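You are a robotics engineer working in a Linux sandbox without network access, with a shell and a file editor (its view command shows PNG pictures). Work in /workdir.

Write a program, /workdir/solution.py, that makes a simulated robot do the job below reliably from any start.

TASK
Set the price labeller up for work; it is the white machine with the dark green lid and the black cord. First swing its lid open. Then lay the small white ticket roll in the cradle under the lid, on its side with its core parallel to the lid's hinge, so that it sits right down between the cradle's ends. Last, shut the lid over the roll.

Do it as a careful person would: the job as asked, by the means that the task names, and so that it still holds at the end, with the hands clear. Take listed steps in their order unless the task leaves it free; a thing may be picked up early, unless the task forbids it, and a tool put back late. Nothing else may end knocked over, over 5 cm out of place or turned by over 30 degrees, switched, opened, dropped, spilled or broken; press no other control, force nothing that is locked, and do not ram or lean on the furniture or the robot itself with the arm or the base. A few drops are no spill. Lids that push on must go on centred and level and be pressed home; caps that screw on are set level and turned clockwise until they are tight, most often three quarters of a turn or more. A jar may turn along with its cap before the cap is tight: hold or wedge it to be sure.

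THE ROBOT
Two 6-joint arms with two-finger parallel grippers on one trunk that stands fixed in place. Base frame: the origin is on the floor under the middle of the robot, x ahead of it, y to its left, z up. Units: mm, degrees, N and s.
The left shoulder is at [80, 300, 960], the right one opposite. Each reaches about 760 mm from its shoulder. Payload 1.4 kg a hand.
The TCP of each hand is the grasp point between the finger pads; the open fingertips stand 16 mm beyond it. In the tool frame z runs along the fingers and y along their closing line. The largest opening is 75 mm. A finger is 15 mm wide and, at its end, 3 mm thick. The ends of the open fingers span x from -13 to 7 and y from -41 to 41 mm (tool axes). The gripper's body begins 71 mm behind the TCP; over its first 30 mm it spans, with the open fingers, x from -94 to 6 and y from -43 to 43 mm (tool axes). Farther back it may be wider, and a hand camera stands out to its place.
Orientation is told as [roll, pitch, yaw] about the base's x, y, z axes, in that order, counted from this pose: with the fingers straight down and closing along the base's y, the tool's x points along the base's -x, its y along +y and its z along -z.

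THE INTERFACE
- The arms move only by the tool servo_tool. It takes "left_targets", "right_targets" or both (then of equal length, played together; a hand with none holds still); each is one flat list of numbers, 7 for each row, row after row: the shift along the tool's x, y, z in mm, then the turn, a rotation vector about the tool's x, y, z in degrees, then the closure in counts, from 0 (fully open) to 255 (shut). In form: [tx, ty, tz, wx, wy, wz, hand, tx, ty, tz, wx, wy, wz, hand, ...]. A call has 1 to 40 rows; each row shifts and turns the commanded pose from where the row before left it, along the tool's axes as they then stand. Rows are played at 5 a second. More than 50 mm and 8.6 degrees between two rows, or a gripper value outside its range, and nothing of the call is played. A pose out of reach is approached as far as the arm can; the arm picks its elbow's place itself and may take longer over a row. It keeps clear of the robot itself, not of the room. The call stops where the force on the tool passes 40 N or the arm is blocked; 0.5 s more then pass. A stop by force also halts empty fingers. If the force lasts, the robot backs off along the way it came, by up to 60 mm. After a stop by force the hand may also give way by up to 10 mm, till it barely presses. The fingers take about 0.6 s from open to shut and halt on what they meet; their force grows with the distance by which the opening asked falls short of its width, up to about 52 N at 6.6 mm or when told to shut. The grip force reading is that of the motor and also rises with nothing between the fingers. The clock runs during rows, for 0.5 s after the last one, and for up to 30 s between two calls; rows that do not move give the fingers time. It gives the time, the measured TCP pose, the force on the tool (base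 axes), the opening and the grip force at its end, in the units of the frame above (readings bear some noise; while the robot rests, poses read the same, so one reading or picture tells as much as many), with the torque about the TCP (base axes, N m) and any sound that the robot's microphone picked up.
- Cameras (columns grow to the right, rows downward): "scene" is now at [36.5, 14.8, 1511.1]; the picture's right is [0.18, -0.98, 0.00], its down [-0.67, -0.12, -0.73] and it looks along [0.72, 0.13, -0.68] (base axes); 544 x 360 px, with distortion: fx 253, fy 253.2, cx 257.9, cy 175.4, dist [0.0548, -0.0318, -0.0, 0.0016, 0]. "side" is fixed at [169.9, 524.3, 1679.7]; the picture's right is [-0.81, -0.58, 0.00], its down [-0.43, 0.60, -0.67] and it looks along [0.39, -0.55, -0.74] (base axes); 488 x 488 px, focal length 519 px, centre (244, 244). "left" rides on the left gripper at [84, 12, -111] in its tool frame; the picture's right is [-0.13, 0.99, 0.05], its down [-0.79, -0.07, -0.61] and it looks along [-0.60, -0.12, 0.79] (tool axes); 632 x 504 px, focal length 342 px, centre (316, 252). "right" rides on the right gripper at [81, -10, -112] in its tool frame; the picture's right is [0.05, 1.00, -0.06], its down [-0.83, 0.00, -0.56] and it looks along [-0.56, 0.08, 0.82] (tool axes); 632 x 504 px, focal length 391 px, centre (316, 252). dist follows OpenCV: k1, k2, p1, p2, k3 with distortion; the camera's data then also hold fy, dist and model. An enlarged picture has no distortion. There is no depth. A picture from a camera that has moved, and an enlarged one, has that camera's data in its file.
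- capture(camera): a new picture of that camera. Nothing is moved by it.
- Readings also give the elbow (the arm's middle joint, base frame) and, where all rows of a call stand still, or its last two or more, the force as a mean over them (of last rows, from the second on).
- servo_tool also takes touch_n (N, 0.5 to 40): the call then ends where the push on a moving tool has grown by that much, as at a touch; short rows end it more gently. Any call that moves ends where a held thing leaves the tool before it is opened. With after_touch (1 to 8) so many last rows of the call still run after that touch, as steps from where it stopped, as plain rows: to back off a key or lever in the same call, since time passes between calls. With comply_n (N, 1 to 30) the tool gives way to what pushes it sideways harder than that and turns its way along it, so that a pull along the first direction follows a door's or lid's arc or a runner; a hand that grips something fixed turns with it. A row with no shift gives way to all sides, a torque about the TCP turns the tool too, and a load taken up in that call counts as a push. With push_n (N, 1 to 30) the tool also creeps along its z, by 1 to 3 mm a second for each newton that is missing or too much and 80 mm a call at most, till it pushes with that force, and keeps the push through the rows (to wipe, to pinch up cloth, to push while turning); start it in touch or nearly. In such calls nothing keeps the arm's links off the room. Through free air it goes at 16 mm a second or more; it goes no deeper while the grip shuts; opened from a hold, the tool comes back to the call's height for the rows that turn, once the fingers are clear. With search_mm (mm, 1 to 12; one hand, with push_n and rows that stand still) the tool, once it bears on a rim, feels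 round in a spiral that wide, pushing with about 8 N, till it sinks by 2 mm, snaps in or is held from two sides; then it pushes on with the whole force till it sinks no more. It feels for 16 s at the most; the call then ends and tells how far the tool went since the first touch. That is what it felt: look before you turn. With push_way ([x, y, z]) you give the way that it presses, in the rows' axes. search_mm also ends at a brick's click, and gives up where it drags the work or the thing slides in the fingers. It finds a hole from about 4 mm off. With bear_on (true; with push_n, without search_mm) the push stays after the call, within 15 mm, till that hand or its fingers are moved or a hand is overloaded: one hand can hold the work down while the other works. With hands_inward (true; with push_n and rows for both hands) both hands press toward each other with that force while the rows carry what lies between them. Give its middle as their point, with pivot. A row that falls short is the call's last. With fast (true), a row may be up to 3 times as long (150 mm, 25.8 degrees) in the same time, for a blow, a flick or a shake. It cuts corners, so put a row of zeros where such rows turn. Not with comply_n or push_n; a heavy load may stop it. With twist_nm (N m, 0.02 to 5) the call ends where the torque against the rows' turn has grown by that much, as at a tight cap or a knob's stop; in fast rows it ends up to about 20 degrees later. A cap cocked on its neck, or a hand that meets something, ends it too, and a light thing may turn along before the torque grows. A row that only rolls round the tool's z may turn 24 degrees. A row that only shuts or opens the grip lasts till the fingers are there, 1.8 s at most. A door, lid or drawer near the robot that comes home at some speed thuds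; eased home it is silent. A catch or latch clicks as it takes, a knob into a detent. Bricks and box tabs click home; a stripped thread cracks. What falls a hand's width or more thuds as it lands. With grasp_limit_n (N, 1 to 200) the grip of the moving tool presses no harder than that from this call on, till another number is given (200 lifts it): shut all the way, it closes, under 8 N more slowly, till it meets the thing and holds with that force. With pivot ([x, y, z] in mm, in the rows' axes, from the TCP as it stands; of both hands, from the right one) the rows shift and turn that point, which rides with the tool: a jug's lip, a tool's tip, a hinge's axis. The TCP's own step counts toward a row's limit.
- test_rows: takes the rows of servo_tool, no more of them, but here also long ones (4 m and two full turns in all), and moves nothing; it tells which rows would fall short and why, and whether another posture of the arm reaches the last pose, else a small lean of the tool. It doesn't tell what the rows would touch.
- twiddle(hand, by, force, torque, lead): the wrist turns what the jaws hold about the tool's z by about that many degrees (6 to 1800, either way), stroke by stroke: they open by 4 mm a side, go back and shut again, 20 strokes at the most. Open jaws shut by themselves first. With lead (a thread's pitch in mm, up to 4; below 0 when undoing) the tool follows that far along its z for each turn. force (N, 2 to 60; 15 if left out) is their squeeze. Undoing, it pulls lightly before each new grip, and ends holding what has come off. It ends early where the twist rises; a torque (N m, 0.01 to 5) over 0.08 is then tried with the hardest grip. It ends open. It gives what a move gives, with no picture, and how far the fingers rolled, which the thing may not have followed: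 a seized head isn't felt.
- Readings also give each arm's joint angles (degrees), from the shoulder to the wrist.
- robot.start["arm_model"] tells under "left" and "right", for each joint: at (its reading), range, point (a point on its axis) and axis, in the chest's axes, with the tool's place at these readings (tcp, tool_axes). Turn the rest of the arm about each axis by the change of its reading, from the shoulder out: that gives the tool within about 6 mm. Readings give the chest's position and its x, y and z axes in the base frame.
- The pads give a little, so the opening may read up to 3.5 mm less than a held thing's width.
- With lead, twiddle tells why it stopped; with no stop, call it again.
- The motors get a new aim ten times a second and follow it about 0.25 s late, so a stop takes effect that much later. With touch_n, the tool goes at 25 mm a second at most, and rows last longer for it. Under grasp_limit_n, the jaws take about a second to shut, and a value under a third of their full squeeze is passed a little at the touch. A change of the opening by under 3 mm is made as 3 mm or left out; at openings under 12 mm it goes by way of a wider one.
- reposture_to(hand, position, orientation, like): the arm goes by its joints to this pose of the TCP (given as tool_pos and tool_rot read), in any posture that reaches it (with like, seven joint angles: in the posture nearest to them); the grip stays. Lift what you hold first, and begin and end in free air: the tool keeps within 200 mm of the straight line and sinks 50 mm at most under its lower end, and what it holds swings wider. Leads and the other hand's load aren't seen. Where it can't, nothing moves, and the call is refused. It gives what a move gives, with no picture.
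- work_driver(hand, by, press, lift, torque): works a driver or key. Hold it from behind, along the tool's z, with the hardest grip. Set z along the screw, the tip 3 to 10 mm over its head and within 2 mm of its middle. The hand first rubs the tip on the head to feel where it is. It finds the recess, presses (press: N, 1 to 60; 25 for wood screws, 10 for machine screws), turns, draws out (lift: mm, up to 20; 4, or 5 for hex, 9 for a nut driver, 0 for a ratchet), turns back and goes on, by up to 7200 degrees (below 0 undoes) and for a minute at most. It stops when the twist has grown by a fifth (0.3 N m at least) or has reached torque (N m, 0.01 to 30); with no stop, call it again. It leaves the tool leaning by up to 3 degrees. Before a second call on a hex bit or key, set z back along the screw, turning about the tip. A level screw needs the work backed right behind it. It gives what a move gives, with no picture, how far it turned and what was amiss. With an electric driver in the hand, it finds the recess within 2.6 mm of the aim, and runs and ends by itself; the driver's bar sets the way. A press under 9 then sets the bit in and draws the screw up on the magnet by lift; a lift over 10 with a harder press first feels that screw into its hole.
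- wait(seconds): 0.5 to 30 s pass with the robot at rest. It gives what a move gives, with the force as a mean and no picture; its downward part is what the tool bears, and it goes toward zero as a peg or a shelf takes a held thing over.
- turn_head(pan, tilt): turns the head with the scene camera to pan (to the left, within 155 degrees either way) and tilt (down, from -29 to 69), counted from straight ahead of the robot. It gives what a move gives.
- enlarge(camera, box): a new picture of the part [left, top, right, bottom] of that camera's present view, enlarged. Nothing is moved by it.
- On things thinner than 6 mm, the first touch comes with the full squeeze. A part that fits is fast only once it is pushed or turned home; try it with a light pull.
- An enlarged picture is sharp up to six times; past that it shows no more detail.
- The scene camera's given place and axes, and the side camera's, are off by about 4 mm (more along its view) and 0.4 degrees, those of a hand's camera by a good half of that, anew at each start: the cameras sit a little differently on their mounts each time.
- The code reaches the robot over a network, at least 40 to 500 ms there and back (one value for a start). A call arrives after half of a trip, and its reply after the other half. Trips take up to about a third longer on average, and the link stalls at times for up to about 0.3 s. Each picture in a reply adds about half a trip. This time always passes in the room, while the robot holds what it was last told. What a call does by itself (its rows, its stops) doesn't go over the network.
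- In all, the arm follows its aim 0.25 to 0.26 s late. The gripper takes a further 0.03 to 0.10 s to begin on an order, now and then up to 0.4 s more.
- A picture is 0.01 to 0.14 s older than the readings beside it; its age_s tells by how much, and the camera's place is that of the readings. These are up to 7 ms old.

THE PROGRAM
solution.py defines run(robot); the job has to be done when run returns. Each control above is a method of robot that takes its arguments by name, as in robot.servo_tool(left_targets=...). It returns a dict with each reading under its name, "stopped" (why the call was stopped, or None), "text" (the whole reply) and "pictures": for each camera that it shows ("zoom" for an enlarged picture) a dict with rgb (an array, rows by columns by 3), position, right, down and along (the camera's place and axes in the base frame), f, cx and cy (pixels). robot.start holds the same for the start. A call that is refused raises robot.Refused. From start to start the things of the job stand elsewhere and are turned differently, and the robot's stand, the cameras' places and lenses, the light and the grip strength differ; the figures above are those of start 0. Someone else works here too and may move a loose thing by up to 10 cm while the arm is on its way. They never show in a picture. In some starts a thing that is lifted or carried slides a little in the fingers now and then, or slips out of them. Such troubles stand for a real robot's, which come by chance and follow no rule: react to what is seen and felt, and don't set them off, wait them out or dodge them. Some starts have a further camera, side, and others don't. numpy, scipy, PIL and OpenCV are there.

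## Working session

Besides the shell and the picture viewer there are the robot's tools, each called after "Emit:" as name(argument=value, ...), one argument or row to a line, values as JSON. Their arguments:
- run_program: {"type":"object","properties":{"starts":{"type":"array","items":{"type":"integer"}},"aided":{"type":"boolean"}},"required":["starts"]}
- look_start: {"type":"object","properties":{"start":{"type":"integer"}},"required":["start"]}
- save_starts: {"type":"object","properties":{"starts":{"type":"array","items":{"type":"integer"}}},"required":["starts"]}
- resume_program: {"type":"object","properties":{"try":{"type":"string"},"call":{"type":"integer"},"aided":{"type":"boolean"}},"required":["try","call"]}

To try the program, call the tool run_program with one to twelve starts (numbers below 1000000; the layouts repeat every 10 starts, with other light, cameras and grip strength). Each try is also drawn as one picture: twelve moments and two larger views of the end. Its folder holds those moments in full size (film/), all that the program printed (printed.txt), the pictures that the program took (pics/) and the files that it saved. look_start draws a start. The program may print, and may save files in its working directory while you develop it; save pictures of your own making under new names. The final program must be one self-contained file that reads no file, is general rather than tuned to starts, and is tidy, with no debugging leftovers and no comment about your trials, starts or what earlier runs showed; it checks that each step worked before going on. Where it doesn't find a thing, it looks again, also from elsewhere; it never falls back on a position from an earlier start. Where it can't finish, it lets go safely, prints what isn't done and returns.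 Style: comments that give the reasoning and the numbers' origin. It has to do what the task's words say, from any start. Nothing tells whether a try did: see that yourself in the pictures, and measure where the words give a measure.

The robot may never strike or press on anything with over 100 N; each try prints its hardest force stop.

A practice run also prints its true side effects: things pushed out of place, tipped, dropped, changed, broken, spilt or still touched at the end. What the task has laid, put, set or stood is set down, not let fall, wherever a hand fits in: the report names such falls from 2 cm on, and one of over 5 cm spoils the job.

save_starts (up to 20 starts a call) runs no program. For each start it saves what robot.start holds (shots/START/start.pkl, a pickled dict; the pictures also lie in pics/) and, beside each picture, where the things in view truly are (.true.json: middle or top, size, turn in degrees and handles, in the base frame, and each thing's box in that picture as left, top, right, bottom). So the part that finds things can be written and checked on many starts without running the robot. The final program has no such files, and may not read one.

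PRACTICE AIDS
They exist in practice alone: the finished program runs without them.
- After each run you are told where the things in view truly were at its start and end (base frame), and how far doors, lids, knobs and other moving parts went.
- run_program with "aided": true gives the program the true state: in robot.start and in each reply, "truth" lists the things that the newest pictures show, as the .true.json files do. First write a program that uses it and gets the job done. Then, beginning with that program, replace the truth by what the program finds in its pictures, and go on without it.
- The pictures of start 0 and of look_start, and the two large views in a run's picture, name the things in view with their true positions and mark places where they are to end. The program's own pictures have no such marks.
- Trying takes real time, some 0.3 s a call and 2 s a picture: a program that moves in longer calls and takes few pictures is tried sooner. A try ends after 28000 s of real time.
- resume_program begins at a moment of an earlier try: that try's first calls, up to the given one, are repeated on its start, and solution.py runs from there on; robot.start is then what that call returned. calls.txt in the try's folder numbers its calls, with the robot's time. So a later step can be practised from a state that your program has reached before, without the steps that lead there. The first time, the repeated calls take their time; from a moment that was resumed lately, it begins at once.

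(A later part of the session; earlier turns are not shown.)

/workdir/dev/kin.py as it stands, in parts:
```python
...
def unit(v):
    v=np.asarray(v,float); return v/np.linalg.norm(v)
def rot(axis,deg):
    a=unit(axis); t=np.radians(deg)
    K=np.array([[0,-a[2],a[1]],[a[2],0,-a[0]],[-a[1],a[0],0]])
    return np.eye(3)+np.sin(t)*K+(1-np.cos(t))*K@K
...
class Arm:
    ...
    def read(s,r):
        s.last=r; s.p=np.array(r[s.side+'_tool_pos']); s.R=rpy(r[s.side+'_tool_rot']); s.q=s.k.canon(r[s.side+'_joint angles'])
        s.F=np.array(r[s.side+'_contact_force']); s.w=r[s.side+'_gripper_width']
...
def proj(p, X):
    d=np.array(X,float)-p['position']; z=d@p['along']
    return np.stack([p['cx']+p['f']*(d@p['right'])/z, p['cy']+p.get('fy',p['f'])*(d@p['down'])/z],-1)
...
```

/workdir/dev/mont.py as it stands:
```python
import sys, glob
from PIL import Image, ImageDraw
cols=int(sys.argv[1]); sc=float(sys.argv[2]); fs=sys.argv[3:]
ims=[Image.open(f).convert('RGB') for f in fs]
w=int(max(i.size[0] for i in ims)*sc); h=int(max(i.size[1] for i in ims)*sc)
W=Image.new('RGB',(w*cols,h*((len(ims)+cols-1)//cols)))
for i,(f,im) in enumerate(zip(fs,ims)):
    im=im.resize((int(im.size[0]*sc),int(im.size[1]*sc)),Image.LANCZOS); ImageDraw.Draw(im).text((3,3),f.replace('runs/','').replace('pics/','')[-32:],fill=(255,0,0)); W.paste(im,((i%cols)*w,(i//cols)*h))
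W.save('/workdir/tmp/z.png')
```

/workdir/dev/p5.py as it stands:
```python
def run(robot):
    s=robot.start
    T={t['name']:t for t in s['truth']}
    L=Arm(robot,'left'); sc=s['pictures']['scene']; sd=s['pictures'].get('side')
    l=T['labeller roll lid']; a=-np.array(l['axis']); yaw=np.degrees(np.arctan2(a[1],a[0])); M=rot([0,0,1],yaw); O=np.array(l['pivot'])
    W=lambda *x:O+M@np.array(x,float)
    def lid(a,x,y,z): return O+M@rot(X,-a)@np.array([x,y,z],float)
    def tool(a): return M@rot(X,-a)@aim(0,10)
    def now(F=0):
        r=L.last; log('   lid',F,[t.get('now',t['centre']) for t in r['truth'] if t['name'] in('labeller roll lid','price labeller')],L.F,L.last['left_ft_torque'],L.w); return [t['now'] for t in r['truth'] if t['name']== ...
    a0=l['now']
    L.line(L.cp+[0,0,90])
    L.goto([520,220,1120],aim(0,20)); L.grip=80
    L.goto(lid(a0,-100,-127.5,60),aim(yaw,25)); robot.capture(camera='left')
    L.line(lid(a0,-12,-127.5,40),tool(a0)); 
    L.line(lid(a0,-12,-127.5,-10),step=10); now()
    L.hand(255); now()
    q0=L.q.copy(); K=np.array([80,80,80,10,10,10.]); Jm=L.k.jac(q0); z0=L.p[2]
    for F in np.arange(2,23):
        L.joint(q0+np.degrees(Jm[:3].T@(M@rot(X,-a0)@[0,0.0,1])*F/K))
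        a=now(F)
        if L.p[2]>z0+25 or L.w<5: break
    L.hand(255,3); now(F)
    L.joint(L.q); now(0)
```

```bash
cd /workdir; for d in runs/008_start17 runs/008_start28 runs/008_start7; do echo $d; grep -v '   lid' $d/log.txt | tail -5|head -3| cut -c1-520; done; python3 dev/mont.py 4 0.75 runs/008*/pics/*[1-9]_left.png
```

```text
runs/008_start17
left 22.9 cmd [ 771.5  211.  1204.3] d [  18.5   -3.9 -207.8] dR [ 6.1 30.1 -0.2] q [-10.9  62.2  47.7 -16.   16.9  -2.2] F [ 10.6  -2.7 -10.9] w 18.8 []
left 24.2 cmd [ 788.   206.  1004.7] d [0. 0. 0.] dR [0. 0. 0.] q [-11.   61.2  48.  -15.4  18.2  -7.3] F [-17.1   4.4  -3. ] w 18.5 ['stops so far: 1', 'stopped in row 1 (left hand): the arm was blocked; the commanded pose is now the measured one']
left 26.4 cmd [ 745.2  214.3 1260.5] d [0. 0. 0.] dR [0. 0. 0.] q [-11.   51.   45.9 -43.4  16.8  -1.3] F [-0.3  0.1  0.6] w 0.0 ['stops so far: 1', 'stopped in row 6 (left hand): the held thing left the tool; the commanded pose is now the measured one']
runs/008_start28
left 22.7 cmd [ 741.5  182.1 1217. ] d [  18.4   -7.4 -225.1] dR [ 9.7 33.1 -0.1] q [-14.3  54.9  61.6 -21.5  18.7  -1.5] F [ -7.9   3.2 -15. ] w 18.6 []
left 24.1 cmd [755.6 175.3 981.3] d [0. 0. 0.] dR [0. 0. 0.] q [-14.2  54.5  62.  -18.3  17.7  -0.6] F [-14.2   3.3  -3.8] w 18.9 ['stops so far: 1', 'stopped in row 1 (left hand): the arm was blocked; the commanded pose is now the measured one']
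left 26.4 cmd [ 720.2  196.4 1253.1] d [0. 0. 0.] dR [0. 0. 0.] q [-13.7  43.9  60.1 -50.9  20.6  -3.3] F [1.4 0.  0.6] w 0.0 ['stops so far: 1', 'stopped in row 7 (left hand): the held thing left the tool; the commanded pose is now the measured one']
runs/008_start7
left 25.9 cmd [ 770.9  210.7 1202.1] d [  15.3   -3.4 -205.8] dR [ 6.  30.3 -0.3] q [-11.   61.4  47.5 -13.1  17.2  -2.7] F [ -3.2   0.  -11.5] w 18.7 []
left 26.9 cmd [ 766.7  211.6 1216.2] d [  19.3   -6.4 -218.9] dR [ 6.5 32.3 -0.4] q [-11.1  61.4  47.5 -13.2  17.3  -2.6] F [ -1.5   0.5 -14.8] w 18.7 []
left 28.3 cmd [ 783.6  209.6 1033.2] d [0. 0. 0.] dR [0. 0. 0.] q [-11.2  58.6  47.9 -14.2  19.8  -6.3] F [-22.4   2.3  -2.9] w 19.8 ['stops so far: 1', 'stopped in row 1 (left hand): the arm was blocked; the commanded pose is now the measured one']
```

View /workdir/tmp/z.png

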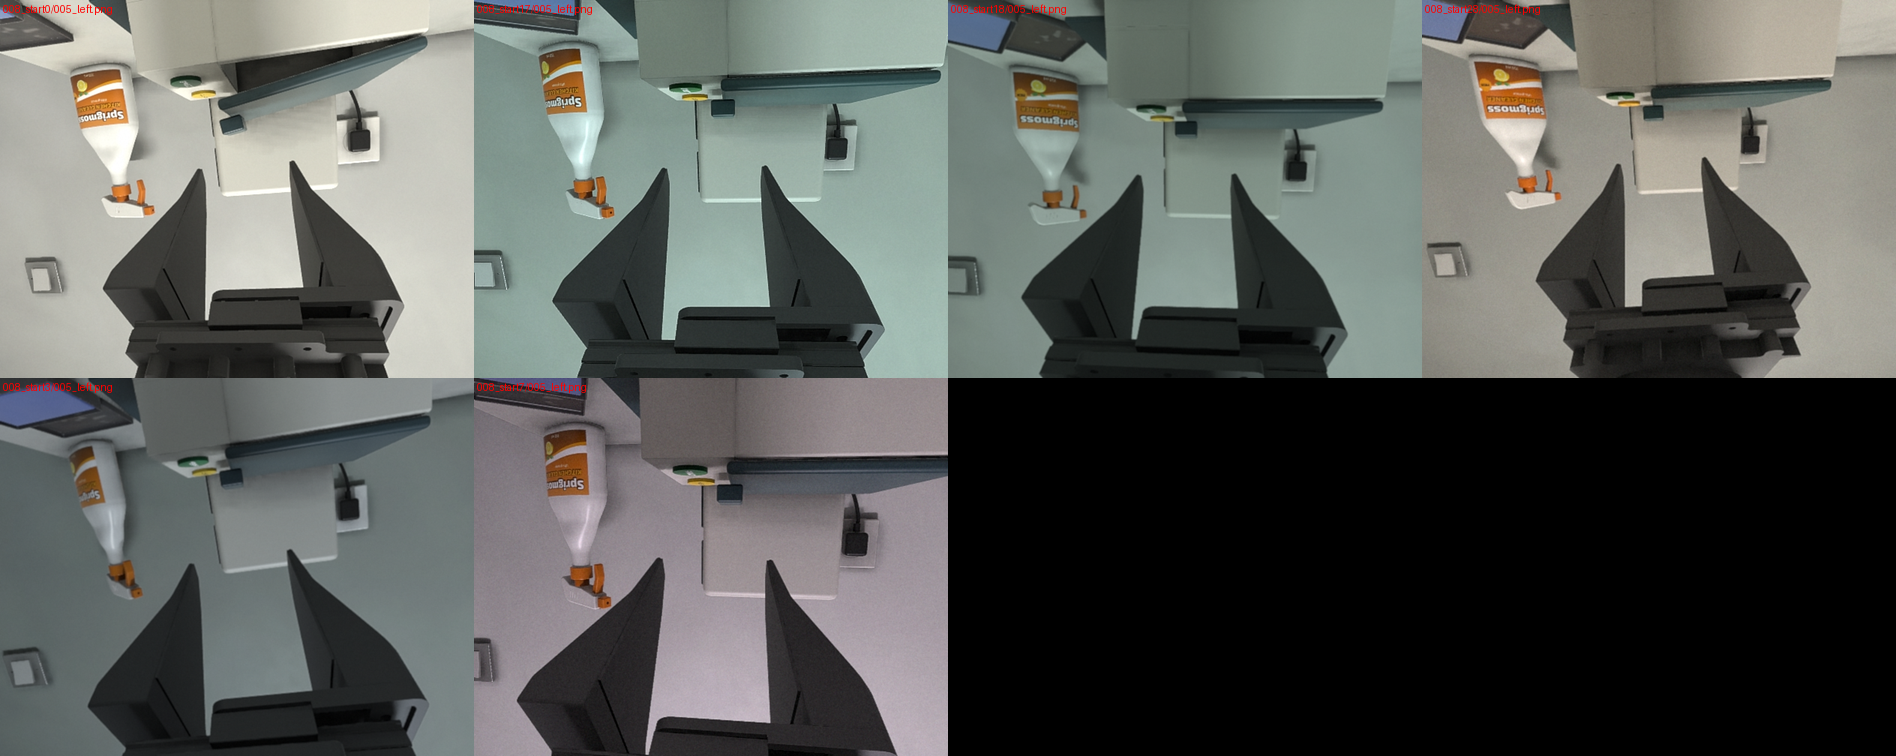

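```bash
cd /workdir; python3 - <<'EOF'
import numpy as np
np.set_printoptions(precision=1,suppress=True)
for s in (17,28,7):
    D=np.loadtxt(f'runs/008_start{s}/raw.txt'); e=D[:,:6]-D[:,6:12]; i=np.argmax(np.abs(e[:,3])); print(s,e[i-1],e[i])
EOF
cat > dev/vis.py <<'EOF'
import sys; sys.path.insert(0,'/workdir/dev')
from kin import *
import cv2
from PIL import Image
from scipy.ndimage import map_coordinates
def load(f):
    p=json.load(open(f.replace('.png','.json'))); p={k:(np.array(v) if isinstance(v,list) else v) for k,v in p.items()}
    p['rgb']=np.array(Image.open(f).convert('RGB')); return p
def ray(p,uv):
    return unit(p['along']+p['right']*(uv[0]-p['cx'])/p['f']+p['down']*(uv[1]-p['cy'])/p['f'])
EOF
python3 - <<'EOF'
import sys; sys.path.insert(0,'/workdir/dev')
from vis import *
from scipy.optimize import least_squares
# hand-picked corners -> rough dimensions
A=load('runs/007_start8/pics/048_zoom.png'); B=load('runs/007_start8/pics/049_zoom.png'); C=load('runs/007_start8/pics/039_zoom.png')
D=load('runs/005_start7/pics/002_zoom.png'); E=load('runs/005_start7/pics/003_zoom.png'); F=load('runs/005_start7/pics/001_zoom.png'); G=load('runs/003_start7/pics/002_zoom.png')
names=dict(xo=58,xi=53,yl=2,yli=-4,ys=-132,yr=-183,zt=-5,zf=-75,r1=-40,r2=-96,zr=-69,tx=42,ty=-213,tz=-65,wx=70,wl=-10,wr=-150,zk=-1.5,zb=-103)
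obs=[(0,(1134-632,612-504),'xo,yr,zt'),(0,(1110-632,757-504),'-xo,yr,zt'),(0,(996-632,742-504),'-xo,ys,zt'),(0,(1027-632,603-504),'xo,ys,zt'),(0,(734-632,716-504),'-xo,yl,zt'),(0,(745-632,820-504),'-xo,yl,zf'),(0,(993-632,847-504),'-xo,ys,zf'),(0,(1080-632,642-504),'25.5,-154,zk'),(0,(1067-632,709-504),'-29.5,-154,zk'),(0,(869-632,686-504),'xi,r1,zr'),(0,(961-632,696-504),'xi,r2,zr'),(0,(808-632,689-504),'xi,yli,zf'),
(1,(833-1264,520-504),'xo,yr,zt'),(1,(1517-1264,583-504),'xo,ys,zt'),(1,(1689-1264,740-504),'-xo,ys,zt'),(1,(1680-1264,731-504),'-xi,ys,zt'),(1,(1523-1264,591-504),'xi,ys,zt'),(1,(1550-1264,688-504),'xi,ys,zf'),(1,(1489-1264,721-504),'xi,r2,zr'),(1,(1393-1264,785-504),'xi,r1,zr'),(1,(1434-1264,925-504),'-xo,yl,zt'),(1,(1622-1264,583-504),'25.5,-154,zk'),(1,(1703-1264,654-504),'-29.5,-154,zk'),(1,(1708-1264,833-504),'-xo,ys,zf'),
(2,(1717-1264,191),'xo,yr,zt'),(2,(1703-1264,283),'-xo,yr,zt'),(2,(1468-1264,257),'-xo,yl,zt'),(2,(1476-1264,321),'-xo,yl,zf'),(2,(1697-1264,346),'-xo,yr,zf'),(2,(1753-1264,261),'tx,ty,tz'),(2,(1745-1264,332),'-tx,ty,tz'),(2,(1525-1264,48),'wx,wl,108'),(2,(1705-1264,60),'wx,wr,108'),(2,(1683-1264,210),'25.5,-154,zk'),(2,(1675-1264,251),'-29.5,-154,zk'),
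(3,(948-550,847-500),'xo,yr,zt'),(3,(772-550,889-500),'-xo,yr,zt'),(3,(763-550,953-500),'-xo,yr,zf'),(3,(883-550,828-500),'25.5,-154,zk'),(3,(802-550,847-500),'-29.5,-154,zk'),(3,(937-550,951-500),'tx,ty,tz'),(3,(807-550,985-500),'-tx,ty,tz'),(3,(878-550,554-500),'wx,wl,108'),(3,(971-550,694-500),'wx,wr,108'),(3,(661-550,762-500),'-xo,yl,zf')]
obs[12]=(1,(1617-1264,520-504),'xo,yr,zt')
pics=[A,B,C,G]; poses=[([757.5,302,959],5),([757.5,302,959],5),([757.5,302,959],5),([782,334,966],5.8)]
keys=list(names)
def res(v):
    d=dict(zip(keys,v)); out=[]
    for i,uv,e in obs:
        c=v[len(keys)+6*i:][:6]; P=np.array(eval(e,{},d),float)
        Xw=np.array(poses[i][0])+c[:3]+Rot.from_rotvec(c[3:],degrees=True).as_matrix()@rot(Z,poses[i][1])@P
        out+=list(proj(pics[i],Xw)-uv)
    c=v[len(keys):].reshape(-1,6)
    return np.r_[out,(c/[7,7,7,.5,.5,.5]).ravel(),(d['zt']+5)*3,d['zb']+103]
r=least_squares(res,np.r_[list(names.values()),np.zeros(24)],loss='soft_l1')
print({k:round(float(x),1) for k,x in zip(keys,r.x)}); print(r.x[len(keys):].reshape(-1,6)); print(np.abs(r.fun[:2*len(obs)]).max())
EOF
```

```text
17 [-0.1  6.7  4.8 17.1 -0.2  0.2] [-0.   7.2  5.1 18.3 -0.2  0.2]
28 [-0.1  7.3  5.2 19.6 -0.2  1.1] [-0.2  7.9  5.4 20.8 -0.1  1.2]
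7 [ 0.   7.1  4.5 19.3 -0.3  0. ] [-0.1  7.6  4.9 20.5 -0.2  0.1]
{'xo': 59.0, 'xi': 52.7, 'yl': 1.9, 'yli': -6.1, 'ys': -123.1, 'yr': -177.5, 'zt': -5.0, 'zf': -70.0, 'r1': -40.3, 'r2': -90.3, 'zr': -64.5, 'tx': 44.7, 'ty': -212.5, 'tz': -62.5, 'wx': 66.3, 'wl': -22.5, 'wr': -158.7, 'zk': -2.3, 'zb': -103.0}
[[-1.3  1.   3.2  0.6  0.4  0.2]
 [-1.3  4.   0.8 -0.7 -0.3  0.5]
 [ 0.5  1.   1.3  0.2 -0.2 -0.2]
 [-1.6  6.1 -1.  -0.6 -0.1  0.2]]
2.6507712103259564
```

```bash
cd /workdir; mkdir -p src; cat > src/a_base.py <<'EOF'
import itertools

import cv2
import numpy as np
from scipy.ndimage import map_coordinates
from scipy.spatial.transform import Rotation

X, Y, Z = np.eye(3)


class Unfinished(Exception):
    """A step could not be done; the message says which."""


# ------------------------------------------------------------------ geometry

def spin(vector):
    """Rotation matrix of a rotation vector in degrees."""
    return cv2.Rodrigues(np.radians(np.asarray(vector, float)))[0]


def spin_of(matrix):
    return Rotation.from_matrix(matrix).as_rotvec(degrees=True)


def unit(vectors):
    return vectors / np.maximum(np.linalg.norm(vectors, axis=-1, keepdims=True), 1e-9)


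def bearing(vector):
    return float(np.degrees(np.arctan2(vector[1], vector[0])))


class Pose:
    """A place p (mm) and axes R (columns); a * b is b, given in a, seen from outside a."""

    def __init__(self, p=(0, 0, 0), R=np.eye(3)):
        self.p, self.R = np.array(p, float), R

    def __mul__(self, other):
        return Pose(self.out(other.p), self.R @ other.R)

    def inverse(self):
        return Pose(-self.p @ self.R, self.R.T)

    def out(self, points):
        return np.asarray(points, float) @ self.R.T + self.p

    def into(self, points):
        return (np.asarray(points, float) - self.p) @ self.R

    def shifted(self, shift):
        return Pose(self.p + shift, self.R)

    def gap(self, other):
        """Shift (mm) and turn (degrees) that lead to the other pose, in the outer axes."""
        return np.r_[other.p - self.p, spin_of(other.R @ self.R.T)]

    def moved(self, gap):
        return Pose(self.p + gap[:3], spin(gap[3:6]) @ self.R)
EOF
cat > src/b_vision.py <<'EOF'


# ------------------------------------------------------------------ the two things' shapes
# Both are found by laying their outline on a picture's edges. An outline is a table with one
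# row for each point: place (3), tangent (3), outward normal (3), sign (+1 where the picture
# gets lighter along the normal, -1 darker, 0 either way) and 1 if it swings with the lid.

def outline_rows(points, tangents, normals, sign, swings=0):
    rows = np.empty((len(points), 11))
    rows[:, :3], rows[:, 3:6], rows[:, 6:9] = points, tangents, normals
    rows[:, 9], rows[:, 10] = sign, swings
    return rows


def circle_rows(centre, radius, count, sign):
    """A circle that lies square to z."""
    angles = np.arange(count) * 2 * np.pi / count
    normals = np.c_[np.cos(angles), np.sin(angles), np.zeros(count)]
    return outline_rows(centre + radius * normals, np.cross(Z, normals), normals, sign)


class Block:
    """A box with rounded edges, part of the labeller."""

    def __init__(self, x, y, z, radius=0.0, dark=False, swings=False):
        self.low, self.high = np.array([x, y, z], float).T
        self.radius, self.dark, self.swings = radius, dark, swings

    def silhouette(self, eye, spacing):
        """Outline rows for the edges that have one face toward the eye and one away from it."""
        low, high = self.low + self.radius, self.high - self.radius
        rows = []
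        for k, si, sj in itertools.product(range(3), (-1, 1), (-1, 1)):
            i, j = (k + 1) % 3, (k + 2) % 3
            corner = low.copy()
            corner[i], corner[j] = (high if si > 0 else low)[i], (high if sj > 0 else low)[j]
            sight = eye - corner
            if sight[i] * si * sight[j] * sj < 0:
                normal = np.zeros(3)
                normal[i], normal[j] = si * abs(sight[j]), sj * abs(sight[i])
                normal, tangent, length = unit(normal), np.eye(3)[k], high[k] - low[k]
                count = max(1, round(length / spacing))
                along = (np.arange(count) + 0.5) * length / count
                points = corner + self.radius * normal + along[:, None] * tangent
                rows.append(outline_rows(points, tangent, normal, 0, self.swings))
        return np.vstack(rows)

    def distance(self, eye, rays):
        """How far along each ray the block is met; inf where it is missed."""
        rays = np.where(np.abs(rays) < 1e-9, 1e-9, rays)
        trim = 0.3 * self.radius  # a rounded corner lies (1 - 1/sqrt 2) radii inside each face
        a, b = (self.low + trim - eye) / rays, (self.high - trim - eye) / rays
        enter, leave = np.minimum(a, b).max(1), np.maximum(a, b).min(1)
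        return np.where((enter < leave) & (enter > 0), enter, np.inf)


class Labeller:
    """The machine's frame has its origin in the middle of the hinge, x along the hinge toward
    the display tower, y away from the lid's free edge and z up. The measures are the machine's
    own, triangulated from enlarged pictures."""

    FOOT, FLOOR, RIM = -105, -70, -5      # heights of the bench, the cradle and the bay's walls
    BAY_END = 53                          # the cradle runs from -53 to 53 along x
    CRADLE_Y = -65                        # midway between its two ribs, which lie 50 mm apart
    FULLY_OPEN = 105                      # degrees
    PLATE = Block((-57, 57), (-130, 0), (-3.5, 4.5), 3, dark=True, swings=True)
    TAB = Block((-20, 20), (-137.5, -117.5), (6, 18), 2, dark=True, swings=True)
    BLOCKS = [
        PLATE, TAB,
        Block((-59.5, 180.5), (-178, 2), (-102, -70), 4, dark=True),    # plinth
        Block((-45, 45), (-213, -178), (-66, -62.5), 1, dark=True),     # ticket tray
        Block((-59, -53), (-123, 2), (-70, -5), 1),                     # the bay's three walls
        Block((53, 59), (-123, 2), (-70, -5), 1),
        Block((-59, 59), (-4, 2), (-70, -5), 1),
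        Block((-59, 59), (-178, -123), (-70, -5)),                      # deck with the keys
        Block((66, 178), (-160, -20), (-70, 110), 6),                   # display tower
    ]
    SHADOW = Block((-53, 53), (-123, -4), (-70, -5.5), dark=True)       # the bay under a low lid
    KEYS, KEY_RADIUS = [(-29.5, -154, -2), (25.5, -154, -2)], 13
    GRAIN = 3.0      # mm: the finest detail that a coarse search has to keep
    CONTRAST = 0.5   # relative step in brightness that counts as a full edge

    def __init__(self, pose, angle=0.0):
        self.pose, self.angle = pose, angle

    def moved(self, gap):
        return Labeller(self.pose.moved(gap), self.angle + gap[6])

    def lid(self, angle):
        """The lid's frame, which is the machine's when it is shut."""
        return self.pose * Pose(R=spin(-angle * X))

    def outline(self, eye, spacing=5):
        """The visible borders between the dark green and the light parts."""
        eye, swing = self.pose.into(eye), spin(-self.angle * X)
        blocks = self.BLOCKS + [self.SHADOW] * int(self.angle < 40)
        turns = [swing if block.swings else np.eye(3) for block in blocks]
        dark = np.array([block.dark for block in blocks] + [False], int)

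        def first_met(points):
            rays = points - eye
            reach = [b.distance(eye @ t, rays @ t) for b, t in zip(blocks, turns)]
            reach = np.array(reach + [np.full(len(points), 1e6)])  # last: the light room
            return reach.argmin(0), reach.min(0)

        parts = [b.silhouette(eye @ t, spacing) for b, t in zip(self.BLOCKS, turns)]
        for part, turn in zip(parts, turns):
            part[:, :9] = (part[:, :9].reshape(-1, 3) @ turn.T).reshape(-1, 9)
        owner = np.repeat(np.arange(len(parts)), [len(part) for part in parts])
        rows = np.vstack(parts)
        inner, outer = (first_met(rows[:, :3] + side * rows[:, 6:9])[0] for side in (-1.5, 1.5))
        rows[:, 9] = dark[inner] - dark[outer]
        rows = rows[(inner == owner) & (rows[:, 9] != 0)]

        keys = np.vstack([circle_rows(np.array(key), self.KEY_RADIUS, round(70 / spacing), 1)
                          for key in self.KEYS])
        keys[((eye - keys[:, :3]) * keys[:, 6:9]).sum(1) > 0, 2] = self.RIM  # near side: its foot
        return np.vstack([rows, keys[first_met(keys[:, :3])[1] > 0.995]])


class Roll:
    """The ticket roll; its frame is in its middle, with z along the core."""

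    RADIUS, HALF, BORE = 28.0, 28.5, 6.0
    GRAIN = 1.5
    CONTRAST = 0.15  # white paper on a pale bench

    def __init__(self, pose):
        self.pose = pose

    def moved(self, gap):
        return Roll(self.pose.moved(gap))

    @property
    def core(self):
        return self.pose.R[:, 2]

    @property
    def upright(self):
        return abs(self.core[2]) > 0.9

    def outline(self, eye, spacing=5):
        eye = self.pose.into(eye)
        end = np.sign(eye[2]) * self.HALF * Z
        count = round(200 / spacing)
        # An end that faces up is the brightest thing about; the bore is darker in any light.
        near = circle_rows(end, self.RADIUS, count, -1 if self.upright else 0)
        far = circle_rows(-end, self.RADIUS, count, 0)
        facing = far[:, 6:9] @ eye > self.RADIUS
        rows = [far[facing]]
        if abs(unit(eye - end)[2]) > 0.2:
            rows += [near, circle_rows(end, self.BORE, count // 3, 1)]
        else:
            rows.append(near[facing])
        graze = np.degrees(np.arccos(min(1, self.RADIUS / np.hypot(eye[0], eye[1]))))
        heights = np.linspace(-0.9, 0.9, count // 4)[:, None] * end
        for side in (-graze, graze):
            normal = spin((bearing(eye) + side) * Z) @ X
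            rows.append(outline_rows(self.RADIUS * normal + heights, Z, normal, 0))
        return np.vstack(rows)


# ------------------------------------------------------------------ pictures

class View:
    """A picture with its camera, and the matching of outlines to it."""

    def __init__(self, picture):
        self.camera = Pose(picture["position"],
                           np.array([picture[axis] for axis in ("right", "down", "along")]).T)
        self.focal = np.array([picture["f"], picture.get("fy", picture["f"])])
        self.centre = np.array([picture["cx"], picture["cy"]])
        self.bend = picture.get("dist", (0, 0))[:2]
        # The channels' geometric mean makes the coloured keys dark as well.
        self.grey = np.cbrt(np.prod(np.asarray(picture["rgb"], np.float32) + 2, axis=2))
        self.size = np.array(self.grey.shape[::-1])
        self.free = np.ones(self.grey.shape, np.uint8)
        self._slopes = {}

    def pixels(self, points):
        local = self.camera.into(points)
        flat = local[..., :2] / np.maximum(local[..., 2:], 1)
        square = np.minimum((flat ** 2).sum(-1, keepdims=True), 2)
        return flat * (1 + self.bend[0] * square + self.bend[1] * square ** 2) * self.focal \
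            + self.centre

    def scale(self, point):
        """Pixels to the millimetre at that point."""
        return self.focal[0] / max(self.camera.into(point)[2], 50)

    def hide(self, corners):
        """Leave out what a convex body covers."""
        hull = cv2.convexHull(np.clip(self.pixels(corners), -3000, 3000).astype(np.int32))
        cv2.fillConvexPoly(self.free, hull, 0)
        self._slopes.clear()

    def shows(self, pixels):
        u, v = np.clip(pixels, 0, self.size - 1).astype(int).T
        return ((pixels > 2) & (pixels < self.size - 3)).all(-1) & (self.free[v, u] > 0)

    def slopes(self, shrink):
        """The brightness gradient, scaled to read about the relative step across an edge."""
        if shrink not in self._slopes:
            width, height = self.size // shrink
            grey, free = (cv2.resize(layer[:height * shrink, :width * shrink], (width, height),
                                     interpolation=cv2.INTER_AREA)
                          for layer in (self.grey, self.free))
            grey = cv2.GaussianBlur(grey, (0, 0), 1.0)
            gain = 0.4 * free / (cv2.GaussianBlur(grey, (0, 0), 6.0) + 10)
            self._slopes[shrink] = [cv2.Sobel(grey, cv2.CV_32F, 1 - k, k) * gain for k in (0, 1)]
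        return self._slopes[shrink]

    def trace(self, thing, spacing=5):
        """A thing's outline: its rows, their places in the room, pixels and picture normals."""
        rows = thing.outline(self.camera.p, spacing)
        rows = rows[self.camera.into(thing.pose.out(rows[:, :3]))[:, 2] > 20]
        points = thing.pose.out(rows[:, :3])
        pixels = self.pixels(points)
        along, outward = (self.pixels(points + 0.2 * rows[:, k:k + 3] @ thing.pose.R.T) - pixels
                          for k in (3, 6))
        normals = unit(along[:, ::-1] * (1, -1))
        normals *= np.where((normals * outward).sum(1) < 0, -1, 1)[:, None]
        return rows, points, pixels, normals

    def slide(self, thing, reach):
        """Slide the outline up to reach (mm) over the picture: best score, and the thing there."""
        rows, points, pixels, normals = self.trace(thing, spacing=8)
        if len(rows) < 20:
            return 0.0, thing
        middle = points.mean(0)
        scale = self.scale(middle)
        shrink = max(1, round(thing.GRAIN * scale))
        span = int(reach * scale / shrink) + 1
        du, dv = (np.pad(slope / thing.CONTRAST, 2 * span) for slope in self.slopes(shrink))
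        cells = np.floor(pixels / shrink).astype(int) + span
        near = ((cells >= 0) & (cells < self.size // shrink + 2 * span)).all(1)
        score = np.zeros((2 * span + 1, 2 * span + 1))
        for (u, v), normal, sign in zip(cells[near], normals[near], rows[near, 9]):
            window = np.s_[v:v + 2 * span + 1, u:u + 2 * span + 1]
            across = du[window] * normal[0] + dv[window] * normal[1]
            along = du[window] * normal[1] - dv[window] * normal[0]
            # Print and clutter have slopes every way: only those square to the outline count.
            score += np.clip((sign * across if sign else np.abs(across)) - np.abs(along), -0.3, 1)
        v, u = np.unravel_index(score.argmax(), score.shape)
        shift = self.camera.R[:, :2] @ (np.array([u, v]) - span) * shrink / scale
        return score.max() / len(rows), thing.moved(np.r_[shift, np.zeros(4)])

    def edges(self, thing, reach):
        """For each outline point in view, how far off (px) the best edge within reach lies;
        nan where there is none."""
        traced = self.trace(thing)
        rows, points, pixels, normals = (part[self.shows(traced[2])] for part in traced)
        steps = np.arange(-reach - 1, reach + 1.1, 0.5)
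        # Pixel k covers k to k + 1, so its middle is at k + 0.5.
        probes = pixels[:, None] + steps[:, None] * normals[:, None] - 0.5
        du, dv = (map_coordinates(slope, [probes[..., 1], probes[..., 0]], order=1)
                  for slope in self.slopes(1))
        across = du * normals[:, :1] + dv * normals[:, 1:]
        along = du * normals[:, 1:] - dv * normals[:, :1]
        across = np.where(rows[:, 9:10] == 0, np.abs(across), rows[:, 9:10] * across)
        before, here, after = across[:, :-4], across[:, 2:-2], across[:, 4:]
        crest = (here >= across[:, 1:-3]) & (here >= across[:, 3:-1]) \
            & (here > 0.15 * thing.CONTRAST) & (here > 1.5 * np.abs(along[:, 2:-2]))
        worth = crest * np.minimum(here, thing.CONTRAST) / (1 + (steps[2:-2] / reach) ** 2)
        best = np.arange(len(rows)), worth.argmax(1)
        curve = np.maximum(2 * here[best] - before[best] - after[best], 1e-6)
        misses = steps[2:-2][best[1]] + np.clip((after[best] - before[best]) / (2 * curve), -1, 1)
        return rows, points, normals, np.where(crest[best], misses, np.nan)

    def fit(self, thing, doubt):
        """Pull the outline onto the edges by robust least squares. doubt tells how far the guess
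        may be off in x, y, z (mm), about them and in the lid's angle (degrees). Gives the share
        of the outline that ends on an edge, and the fitted thing."""
        gone, stiffness = np.zeros(7), 1 / np.square(doubt)
        widest = max(3, round(2.5 * thing.GRAIN * self.scale(thing.pose.p)))
        for reach in np.geomspace(widest, 2, 7).round():
            rows, points, normals, misses = self.edges(thing, reach)
            found = ~np.isnan(misses)
            if found.sum() < 20:
                return 0.0, thing
            rows, points, normals, misses = (a[found] for a in (rows, points, normals, misses))
            lever = np.radians(points - thing.pose.p)
            motions = [X, Y, Z] + [np.cross(axis, lever) for axis in (X, Y, Z)]
            motions.append(np.cross(-thing.pose.R[:, 0], lever) * rows[:, 10:])
            pixels = self.pixels(points)
            effect = np.array([((self.pixels(points + 0.1 * motion) - pixels) * normals).sum(1)
                               for motion in motions]).T / 0.1
            step = np.zeros(7)
            for width in np.geomspace(reach, max(0.7, reach / 6), 4):
                weighted = effect.T / (1 + ((misses - effect @ step) / width) ** 2) ** 2
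                step = np.linalg.solve(weighted @ effect + np.diag(stiffness),
                                       weighted @ misses - stiffness * gone)
            thing, gone = thing.moved(step), gone + step
        misses = self.edges(thing, 2)[3]
        return (np.abs(misses) < 1.3).sum() / max(len(misses), 40), thing

    def find(self, guesses, reach, doubt, tries=3):
        """The best fit that any of the guesses leads to, with its share."""
        slid = sorted((self.slide(guess, reach) for guess in guesses), key=lambda s: -s[0])
        return max((self.fit(thing, doubt) for _, thing in slid[:tries]), key=lambda s: s[0])
EOF
cat > dev/t.py <<'EOF'
import json, glob, pickle, time, sys, os
from PIL import Image
for f in sorted(glob.glob('/workdir/src/[a-y]_*.py')): exec(compile(open(f).read(),f,'exec'))
np.set_printoptions(precision=1, suppress=True, linewidth=170)
def load(f):
    p=json.load(open(f.replace('.png','.json'))); p['rgb']=np.array(Image.open(f).convert('RGB')); return p
def true_things(i):
    return {o['name']:o for o in json.load(open(f'/workdir/shots/{i%10}/pics/000_scene.true.json'))['things']}
def true_lab(i):
    l=true_things(i)['labeller roll lid']; return Labeller(Pose(l['pivot'],spin(bearing(-np.array(l['axis']))*Z)),l['now'])
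def true_roll(i): return Roll(Pose(true_things(i)['ticket roll']['centre']))
def draw(pic,things,k=2,view=None):
    v=view or View(pic); im=pic['rgb'].copy(); im[v.free==0,2]=160; im=cv2.resize(im,None,fx=k,fy=k,interpolation=cv2.INTER_CUBIC)
    for t in things:
        rows,pts,n,m=v.edges(t,2)
        for p,mm in zip(v.pixels(pts),m): cv2.circle(im,tuple(int(x) for x in (p*k-0.5)*16),20,(0,255,0) if abs(mm)<1.3 else (255,0,0),-1,cv2.LINE_AA,4)
    return im
def sheet(ims,cols,name='/workdir/tmp/z.png'):
    w=max(i.shape[1] for i in ims); h=max(i.shape[0] for i in ims); W=Image.new('RGB',(w*cols,h*-(-len(ims)//cols)))
    for i,im in enumerate(ims): W.paste(Image.fromarray(im),((i%cols)*w,(i//cols)*h))
    W.save(name)
EOF
cat > tmp/e1.py <<'EOF'
exec(open('/workdir/dev/t.py').read())
L=[('003_start2/pics/001_zoom',2,None),('003_start2/pics/002_zoom',2,None),('005_start7/pics/002_zoom',7,None),('005_start7/pics/003_zoom',7,None),('005_start7/pics/009_left',7,None),('005_start7/pics/010_zoom',7,None),('007_start8/pics/048_zoom',8,105),('007_start8/pics/049_zoom',8,105),('007_start8/pics/044_left',8,105),('007_start8/pics/039_zoom',8,105),('006_start8/pics/038_left',8,None),('006_start8/pics/032_zoom',8,None),('006_start8/pics/035_zoom',8,None),('006_start8/pics/036_zoom',8,None)]+[(f'008_start{i}/pics/005_left',i,None) for i in (0,17,18,28,3,7)]
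ims=[];out=[]
for f,i,a in L:
    p=load(f'runs/{f}.png'); v=View(p); g=true_lab(i)
    if a: g.angle=a
    t=time.time(); s,l=v.find([Labeller(g.pose.moved(np.r_[0,0,0,r,0,0]),g.angle) for r in (-4,0,4)],35,[30,30,30,5,5,5,5]); print(f,round(s,2),g.pose.gap(l.pose),round(l.angle-g.angle,1),round(time.time()-t,2))
    ims.append(draw(p,[l],1)); out.append((f,l.pose.p,l.pose.R,l.angle,g.angle))
pickle.dump(out,open('tmp/fits.pkl','wb'))
sheet([ims[i] for i in (0,3,4,5,6,8,9,10,14)],3)
EOF
python3 tmp/e1.py
```

```text
003_start2/pics/001_zoom 0.7 [ 3.8 -2.9  8.9  0.1  0.  -0.2] 0.1 0.1
003_start2/pics/002_zoom 0.58 [ 0.2 -1.2 -6.4  0.8  0.4  0.6] 1.5 0.12
005_start7/pics/002_zoom 0.63 [ 0.1  7.8 -5.   0.5 -2.7  0.5] -0.3 0.11
005_start7/pics/003_zoom 0.63 [-4.5  2.6  5.4 -0.2 -1.3  0. ] -1.7 0.1
005_start7/pics/009_left 0.67 [13.2  4.4  1.6 -1.7  1.5 -2.3] -0.0 0.1
005_start7/pics/010_zoom 0.56 [ 9.1  4.3  3.9 -1.1  1.2 -3.1] -0.5 0.1
007_start8/pics/048_zoom 0.5 [ 16.4   3.7 -12.6   0.2   0.1   1.1] 2.9 0.11
007_start8/pics/049_zoom 0.7 [-7.4  3.9 10.   0.3  0.7  1.6] 0.6 0.11
007_start8/pics/044_left 0.55 [ 1.8 -5.8  5.7 -0.7 -0.5 -1.4] -1.9 0.1
007_start8/pics/039_zoom 0.51 [-2.1  0.3  1.6  0.7 -0.3  1.1] -0.7 0.1
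006_start8/pics/038_left 0.77 [-0.5  0.3  5.6  2.6 -3.3 -1.7] 0.9 0.11
006_start8/pics/032_zoom 0.64 [-3.3  4.3  2.7  0.7 -2.8 -0.8] -0.1 0.11
006_start8/pics/035_zoom 0.63 [ 0.2  5.5 -0.1  0.5 -3.1 -1. ] -0.1 0.11
006_start8/pics/036_zoom 0.64 [-7.1 10.  12.3 -0.3  1.6 -0.9] 0.8 0.12
008_start0/pics/005_left 0.72 [-0.1 -3.6 15.4 -1.  -2.7 -0.5] -1.0 0.1
008_start17/pics/005_left 0.64 [-6.1  2.4  6.8 -0.8 -1.7 -0.3] -1.0 0.1
008_start18/pics/005_left 0.66 [-2.   2.3 10.7  1.4 -1.3 -1.3] -0.9 0.1
008_start28/pics/005_left 0.62 [-3.3  0.7 12.3  1.2 -1.5  0.3] -1.2 0.1
008_start3/pics/005_left 0.64 [  3.4   4.  -13.4  -0.    2.1  -2.4] -0.9 0.11
008_start7/pics/005_left 0.69 [-5.6  6.8  6.9 -0.7 -1.5 -0.3] -1.0 0.1
```

View /workdir/tmp/z.png

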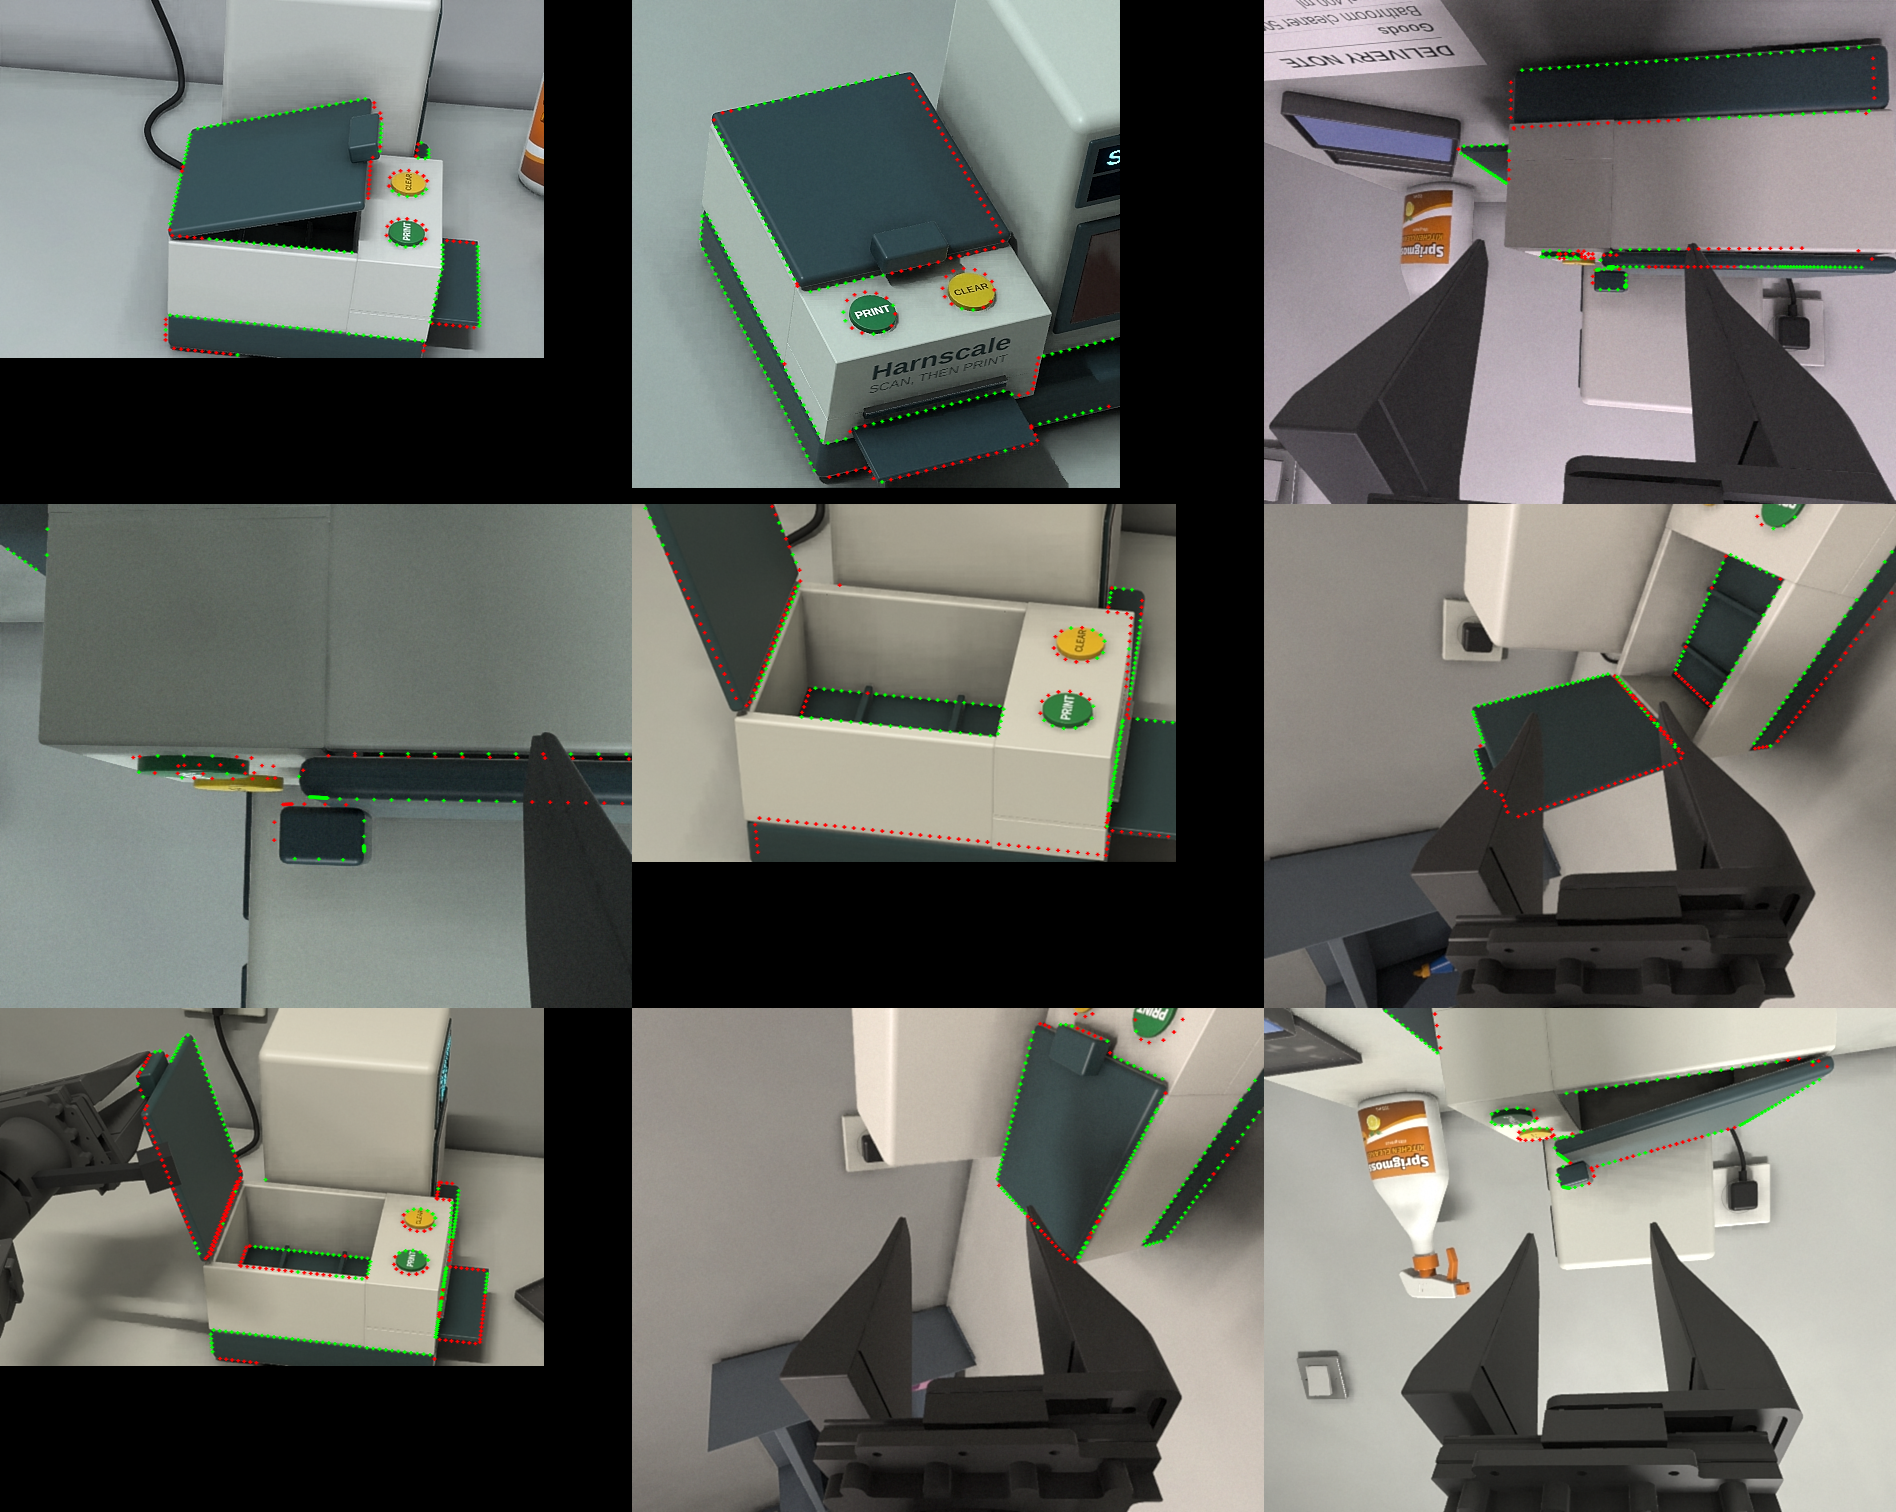

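```bash
cd /workdir; cat > dev/fitmodel.py <<'EOF'
exec(open('/workdir/dev/t.py').read())
from scipy.spatial import cKDTree
P=dict(px=58,py0=-130,py1=0,pz0=-3,pz1=4,pr=3,tx=20,ty0=-137,ty1=-118,tz0=6,tz1=18,bx0=-59.5,bx1=180.5,by0=-178,by1=3,bz0=-102,br=4,zf=-70,yx=45,yy=-213,yz0=-66,yz1=-62.5,xo=59,xi=53,ys=-123,yl=3,yi=-4,zt=-5,yr=-178,wx=66,wy0=-160,wy1=-20,k1=-29.5,k2=25.5,ky=-154,kz=-2,kr=11.5)
def setp(d):
    g=lambda *k:tuple(d[x] if x[0]!='-' else -d[x[1:]] for x in k)
    Labeller.BLOCKS=[Block(g('-px','px'),g('py0','py1'),g('pz0','pz1'),d['pr'],True,True),Block(g('-tx','tx'),g('ty0','ty1'),g('tz0','tz1'),2,True,True),
      Block(g('bx0','bx1'),g('by0','by1'),g('bz0','zf'),d['br'],True),Block(g('-yx','yx'),g('yy','yr'),g('yz0','yz1'),0.5,True),
      Block(g('-xo','-xi'),g('ys','yl'),g('zf','zt'),1),Block(g('xi','xo'),g('ys','yl'),g('zf','zt'),1),Block(g('-xo','xo'),g('yi','yl'),g('zf','zt'),1),Block(g('-xo','xo'),g('yr','ys'),g('zf','zt')),
      Block((d['wx'],178),g('wy0','wy1'),(d['zf'],110),6)]
    Labeller.SHADOW=Block(g('-xi','xi'),g('ys','yi'),(d['zf'],d['zt']-.5),dark=True); Labeller.RIM=d['zt']
    Labeller.KEYS=[g('k1','ky','kz'),g('k2','ky','kz')]; Labeller.KEY_RADIUS=d['kr']
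F=pickle.load(open('tmp/fits.pkl','rb')); V=[View(load(f'runs/{f[0]}.png')) for f in F]; T=[Labeller(Pose(f[1],f[2]),f[4]) for f in F]
keys=list(P); P0=dict(P); n=len(keys)
for it,reach in enumerate([8,8,8,6,6,5,5,4,4,3,3,3,2,2]):
    N=n+6*len(V); H=np.zeros((N,N)); b=np.zeros(N); sh=[]
    for i,(v,t) in enumerate(zip(V,T)):
        setp(P); rows,pts,nr,m=v.edges(t,reach); sh.append(np.mean(np.abs(m)<1.3)); ok=~np.isnan(m); rows,pts,nr,m=rows[ok],pts[ok],nr[ok],m[ok]; px=v.pixels(pts)
        J=np.zeros((len(m),N)); lever=np.radians(pts-t.pose.p)
        for k,mo in enumerate([X,Y,Z]+[np.cross(a,lever) for a in (X,Y,Z)]): J[:,n+6*i+k]=((v.pixels(pts+.1*mo)-px)*nr).sum(1)/.1
        for k,key in enumerate(keys):
            setp({**P,key:P[key]+0.01}); q=v.trace(t)[1]; dd,j=cKDTree(q).query(pts); J[:,k]=np.where(dd<0.05,((v.pixels(q[j])-px)*nr).sum(1)/.01,0)
        w=1/(1+(m/(reach/2.5))**2)**2*0.3; H+=(J.T*w)@J; b+=(J.T*w)@m
        s=slice(n+6*i,n+6*i+6)
        if v.camera.p[2]>1400:
            g=true_lab(int(F[i][0].split('start')[1].split('/')[0])); k=1/np.array([6,6,6,.25,.25,1.5])**2; H[s,s]+=np.diag(k); b[s]-=k*g.pose.gap(t.pose)
        else: H[s,s]+=np.eye(6)*.01
    for k,key in enumerate(keys): H[k,k]+=1/9; b[k]-=(P[key]-P0[key])/9
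    for co,val,sg in (({'ty0':.5,'ty1':.5},-127.7,.4),({'tz0':.5,'tz1':.5},12,.4),({'ky':1},-154.2,.4),({'k2':1,'k1':-1},55,.3),({'zf':1},-70,.4),({'by1':1,'yy':-1},215,.5),({'bx1':1,'bx0':-1},240,.5)):
        a=np.zeros(N)
        for k_,c in co.items(): a[keys.index(k_)]=c
        H+=np.outer(a,a)/sg**2; b+=a*(val-sum(P[k_]*c for k_,c in co.items()))/sg**2
    d=np.linalg.solve(H,b)
    for k,key in enumerate(keys): P[key]+=d[k]
    T=[t.moved(np.r_[d[n+6*i:n+6*i+6],0]) for i,t in enumerate(T)]
print({k:round(float(x),1) for k,x in P.items()}); print(np.round(sh,2).tolist())
EOF
python3 dev/fitmodel.py
```

```text
{'px': 58.6, 'py0': -127.2, 'py1': 1.3, 'pz0': -3.5, 'pz1': 3.6, 'pr': -0.7, 'tx': 20.3, 'ty0': -136.7, 'ty1': -118.4, 'tz0': 5.8, 'tz1': 17.6, 'bx0': -59.9, 'bx1': 179.9, 'by0': -175.8, 'by1': 2.9, 'bz0': -102.1, 'br': 6.3, 'zf': -69.6, 'yx': 43.9, 'yy': -212.7, 'yz0': -61.0, 'yz1': -60.5, 'xo': 59.8, 'xi': 52.6, 'ys': -122.9, 'yl': 1.9, 'yi': -4.5, 'zt': -4.5, 'yr': -177.3, 'wx': 66.0, 'wy0': -156.7, 'wy1': -18.7, 'k1': -30.0, 'k2': 25.0, 'ky': -154.1, 'kz': -1.5, 'kr': 11.8}
[0.86, 0.89, 0.81, 0.81, 0.64, 0.55, 0.84, 0.84, 0.78, 0.83, 0.75, 0.79, 0.76, 0.81, 0.74, 0.74, 0.69, 0.67, 0.72, 0.75]
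```

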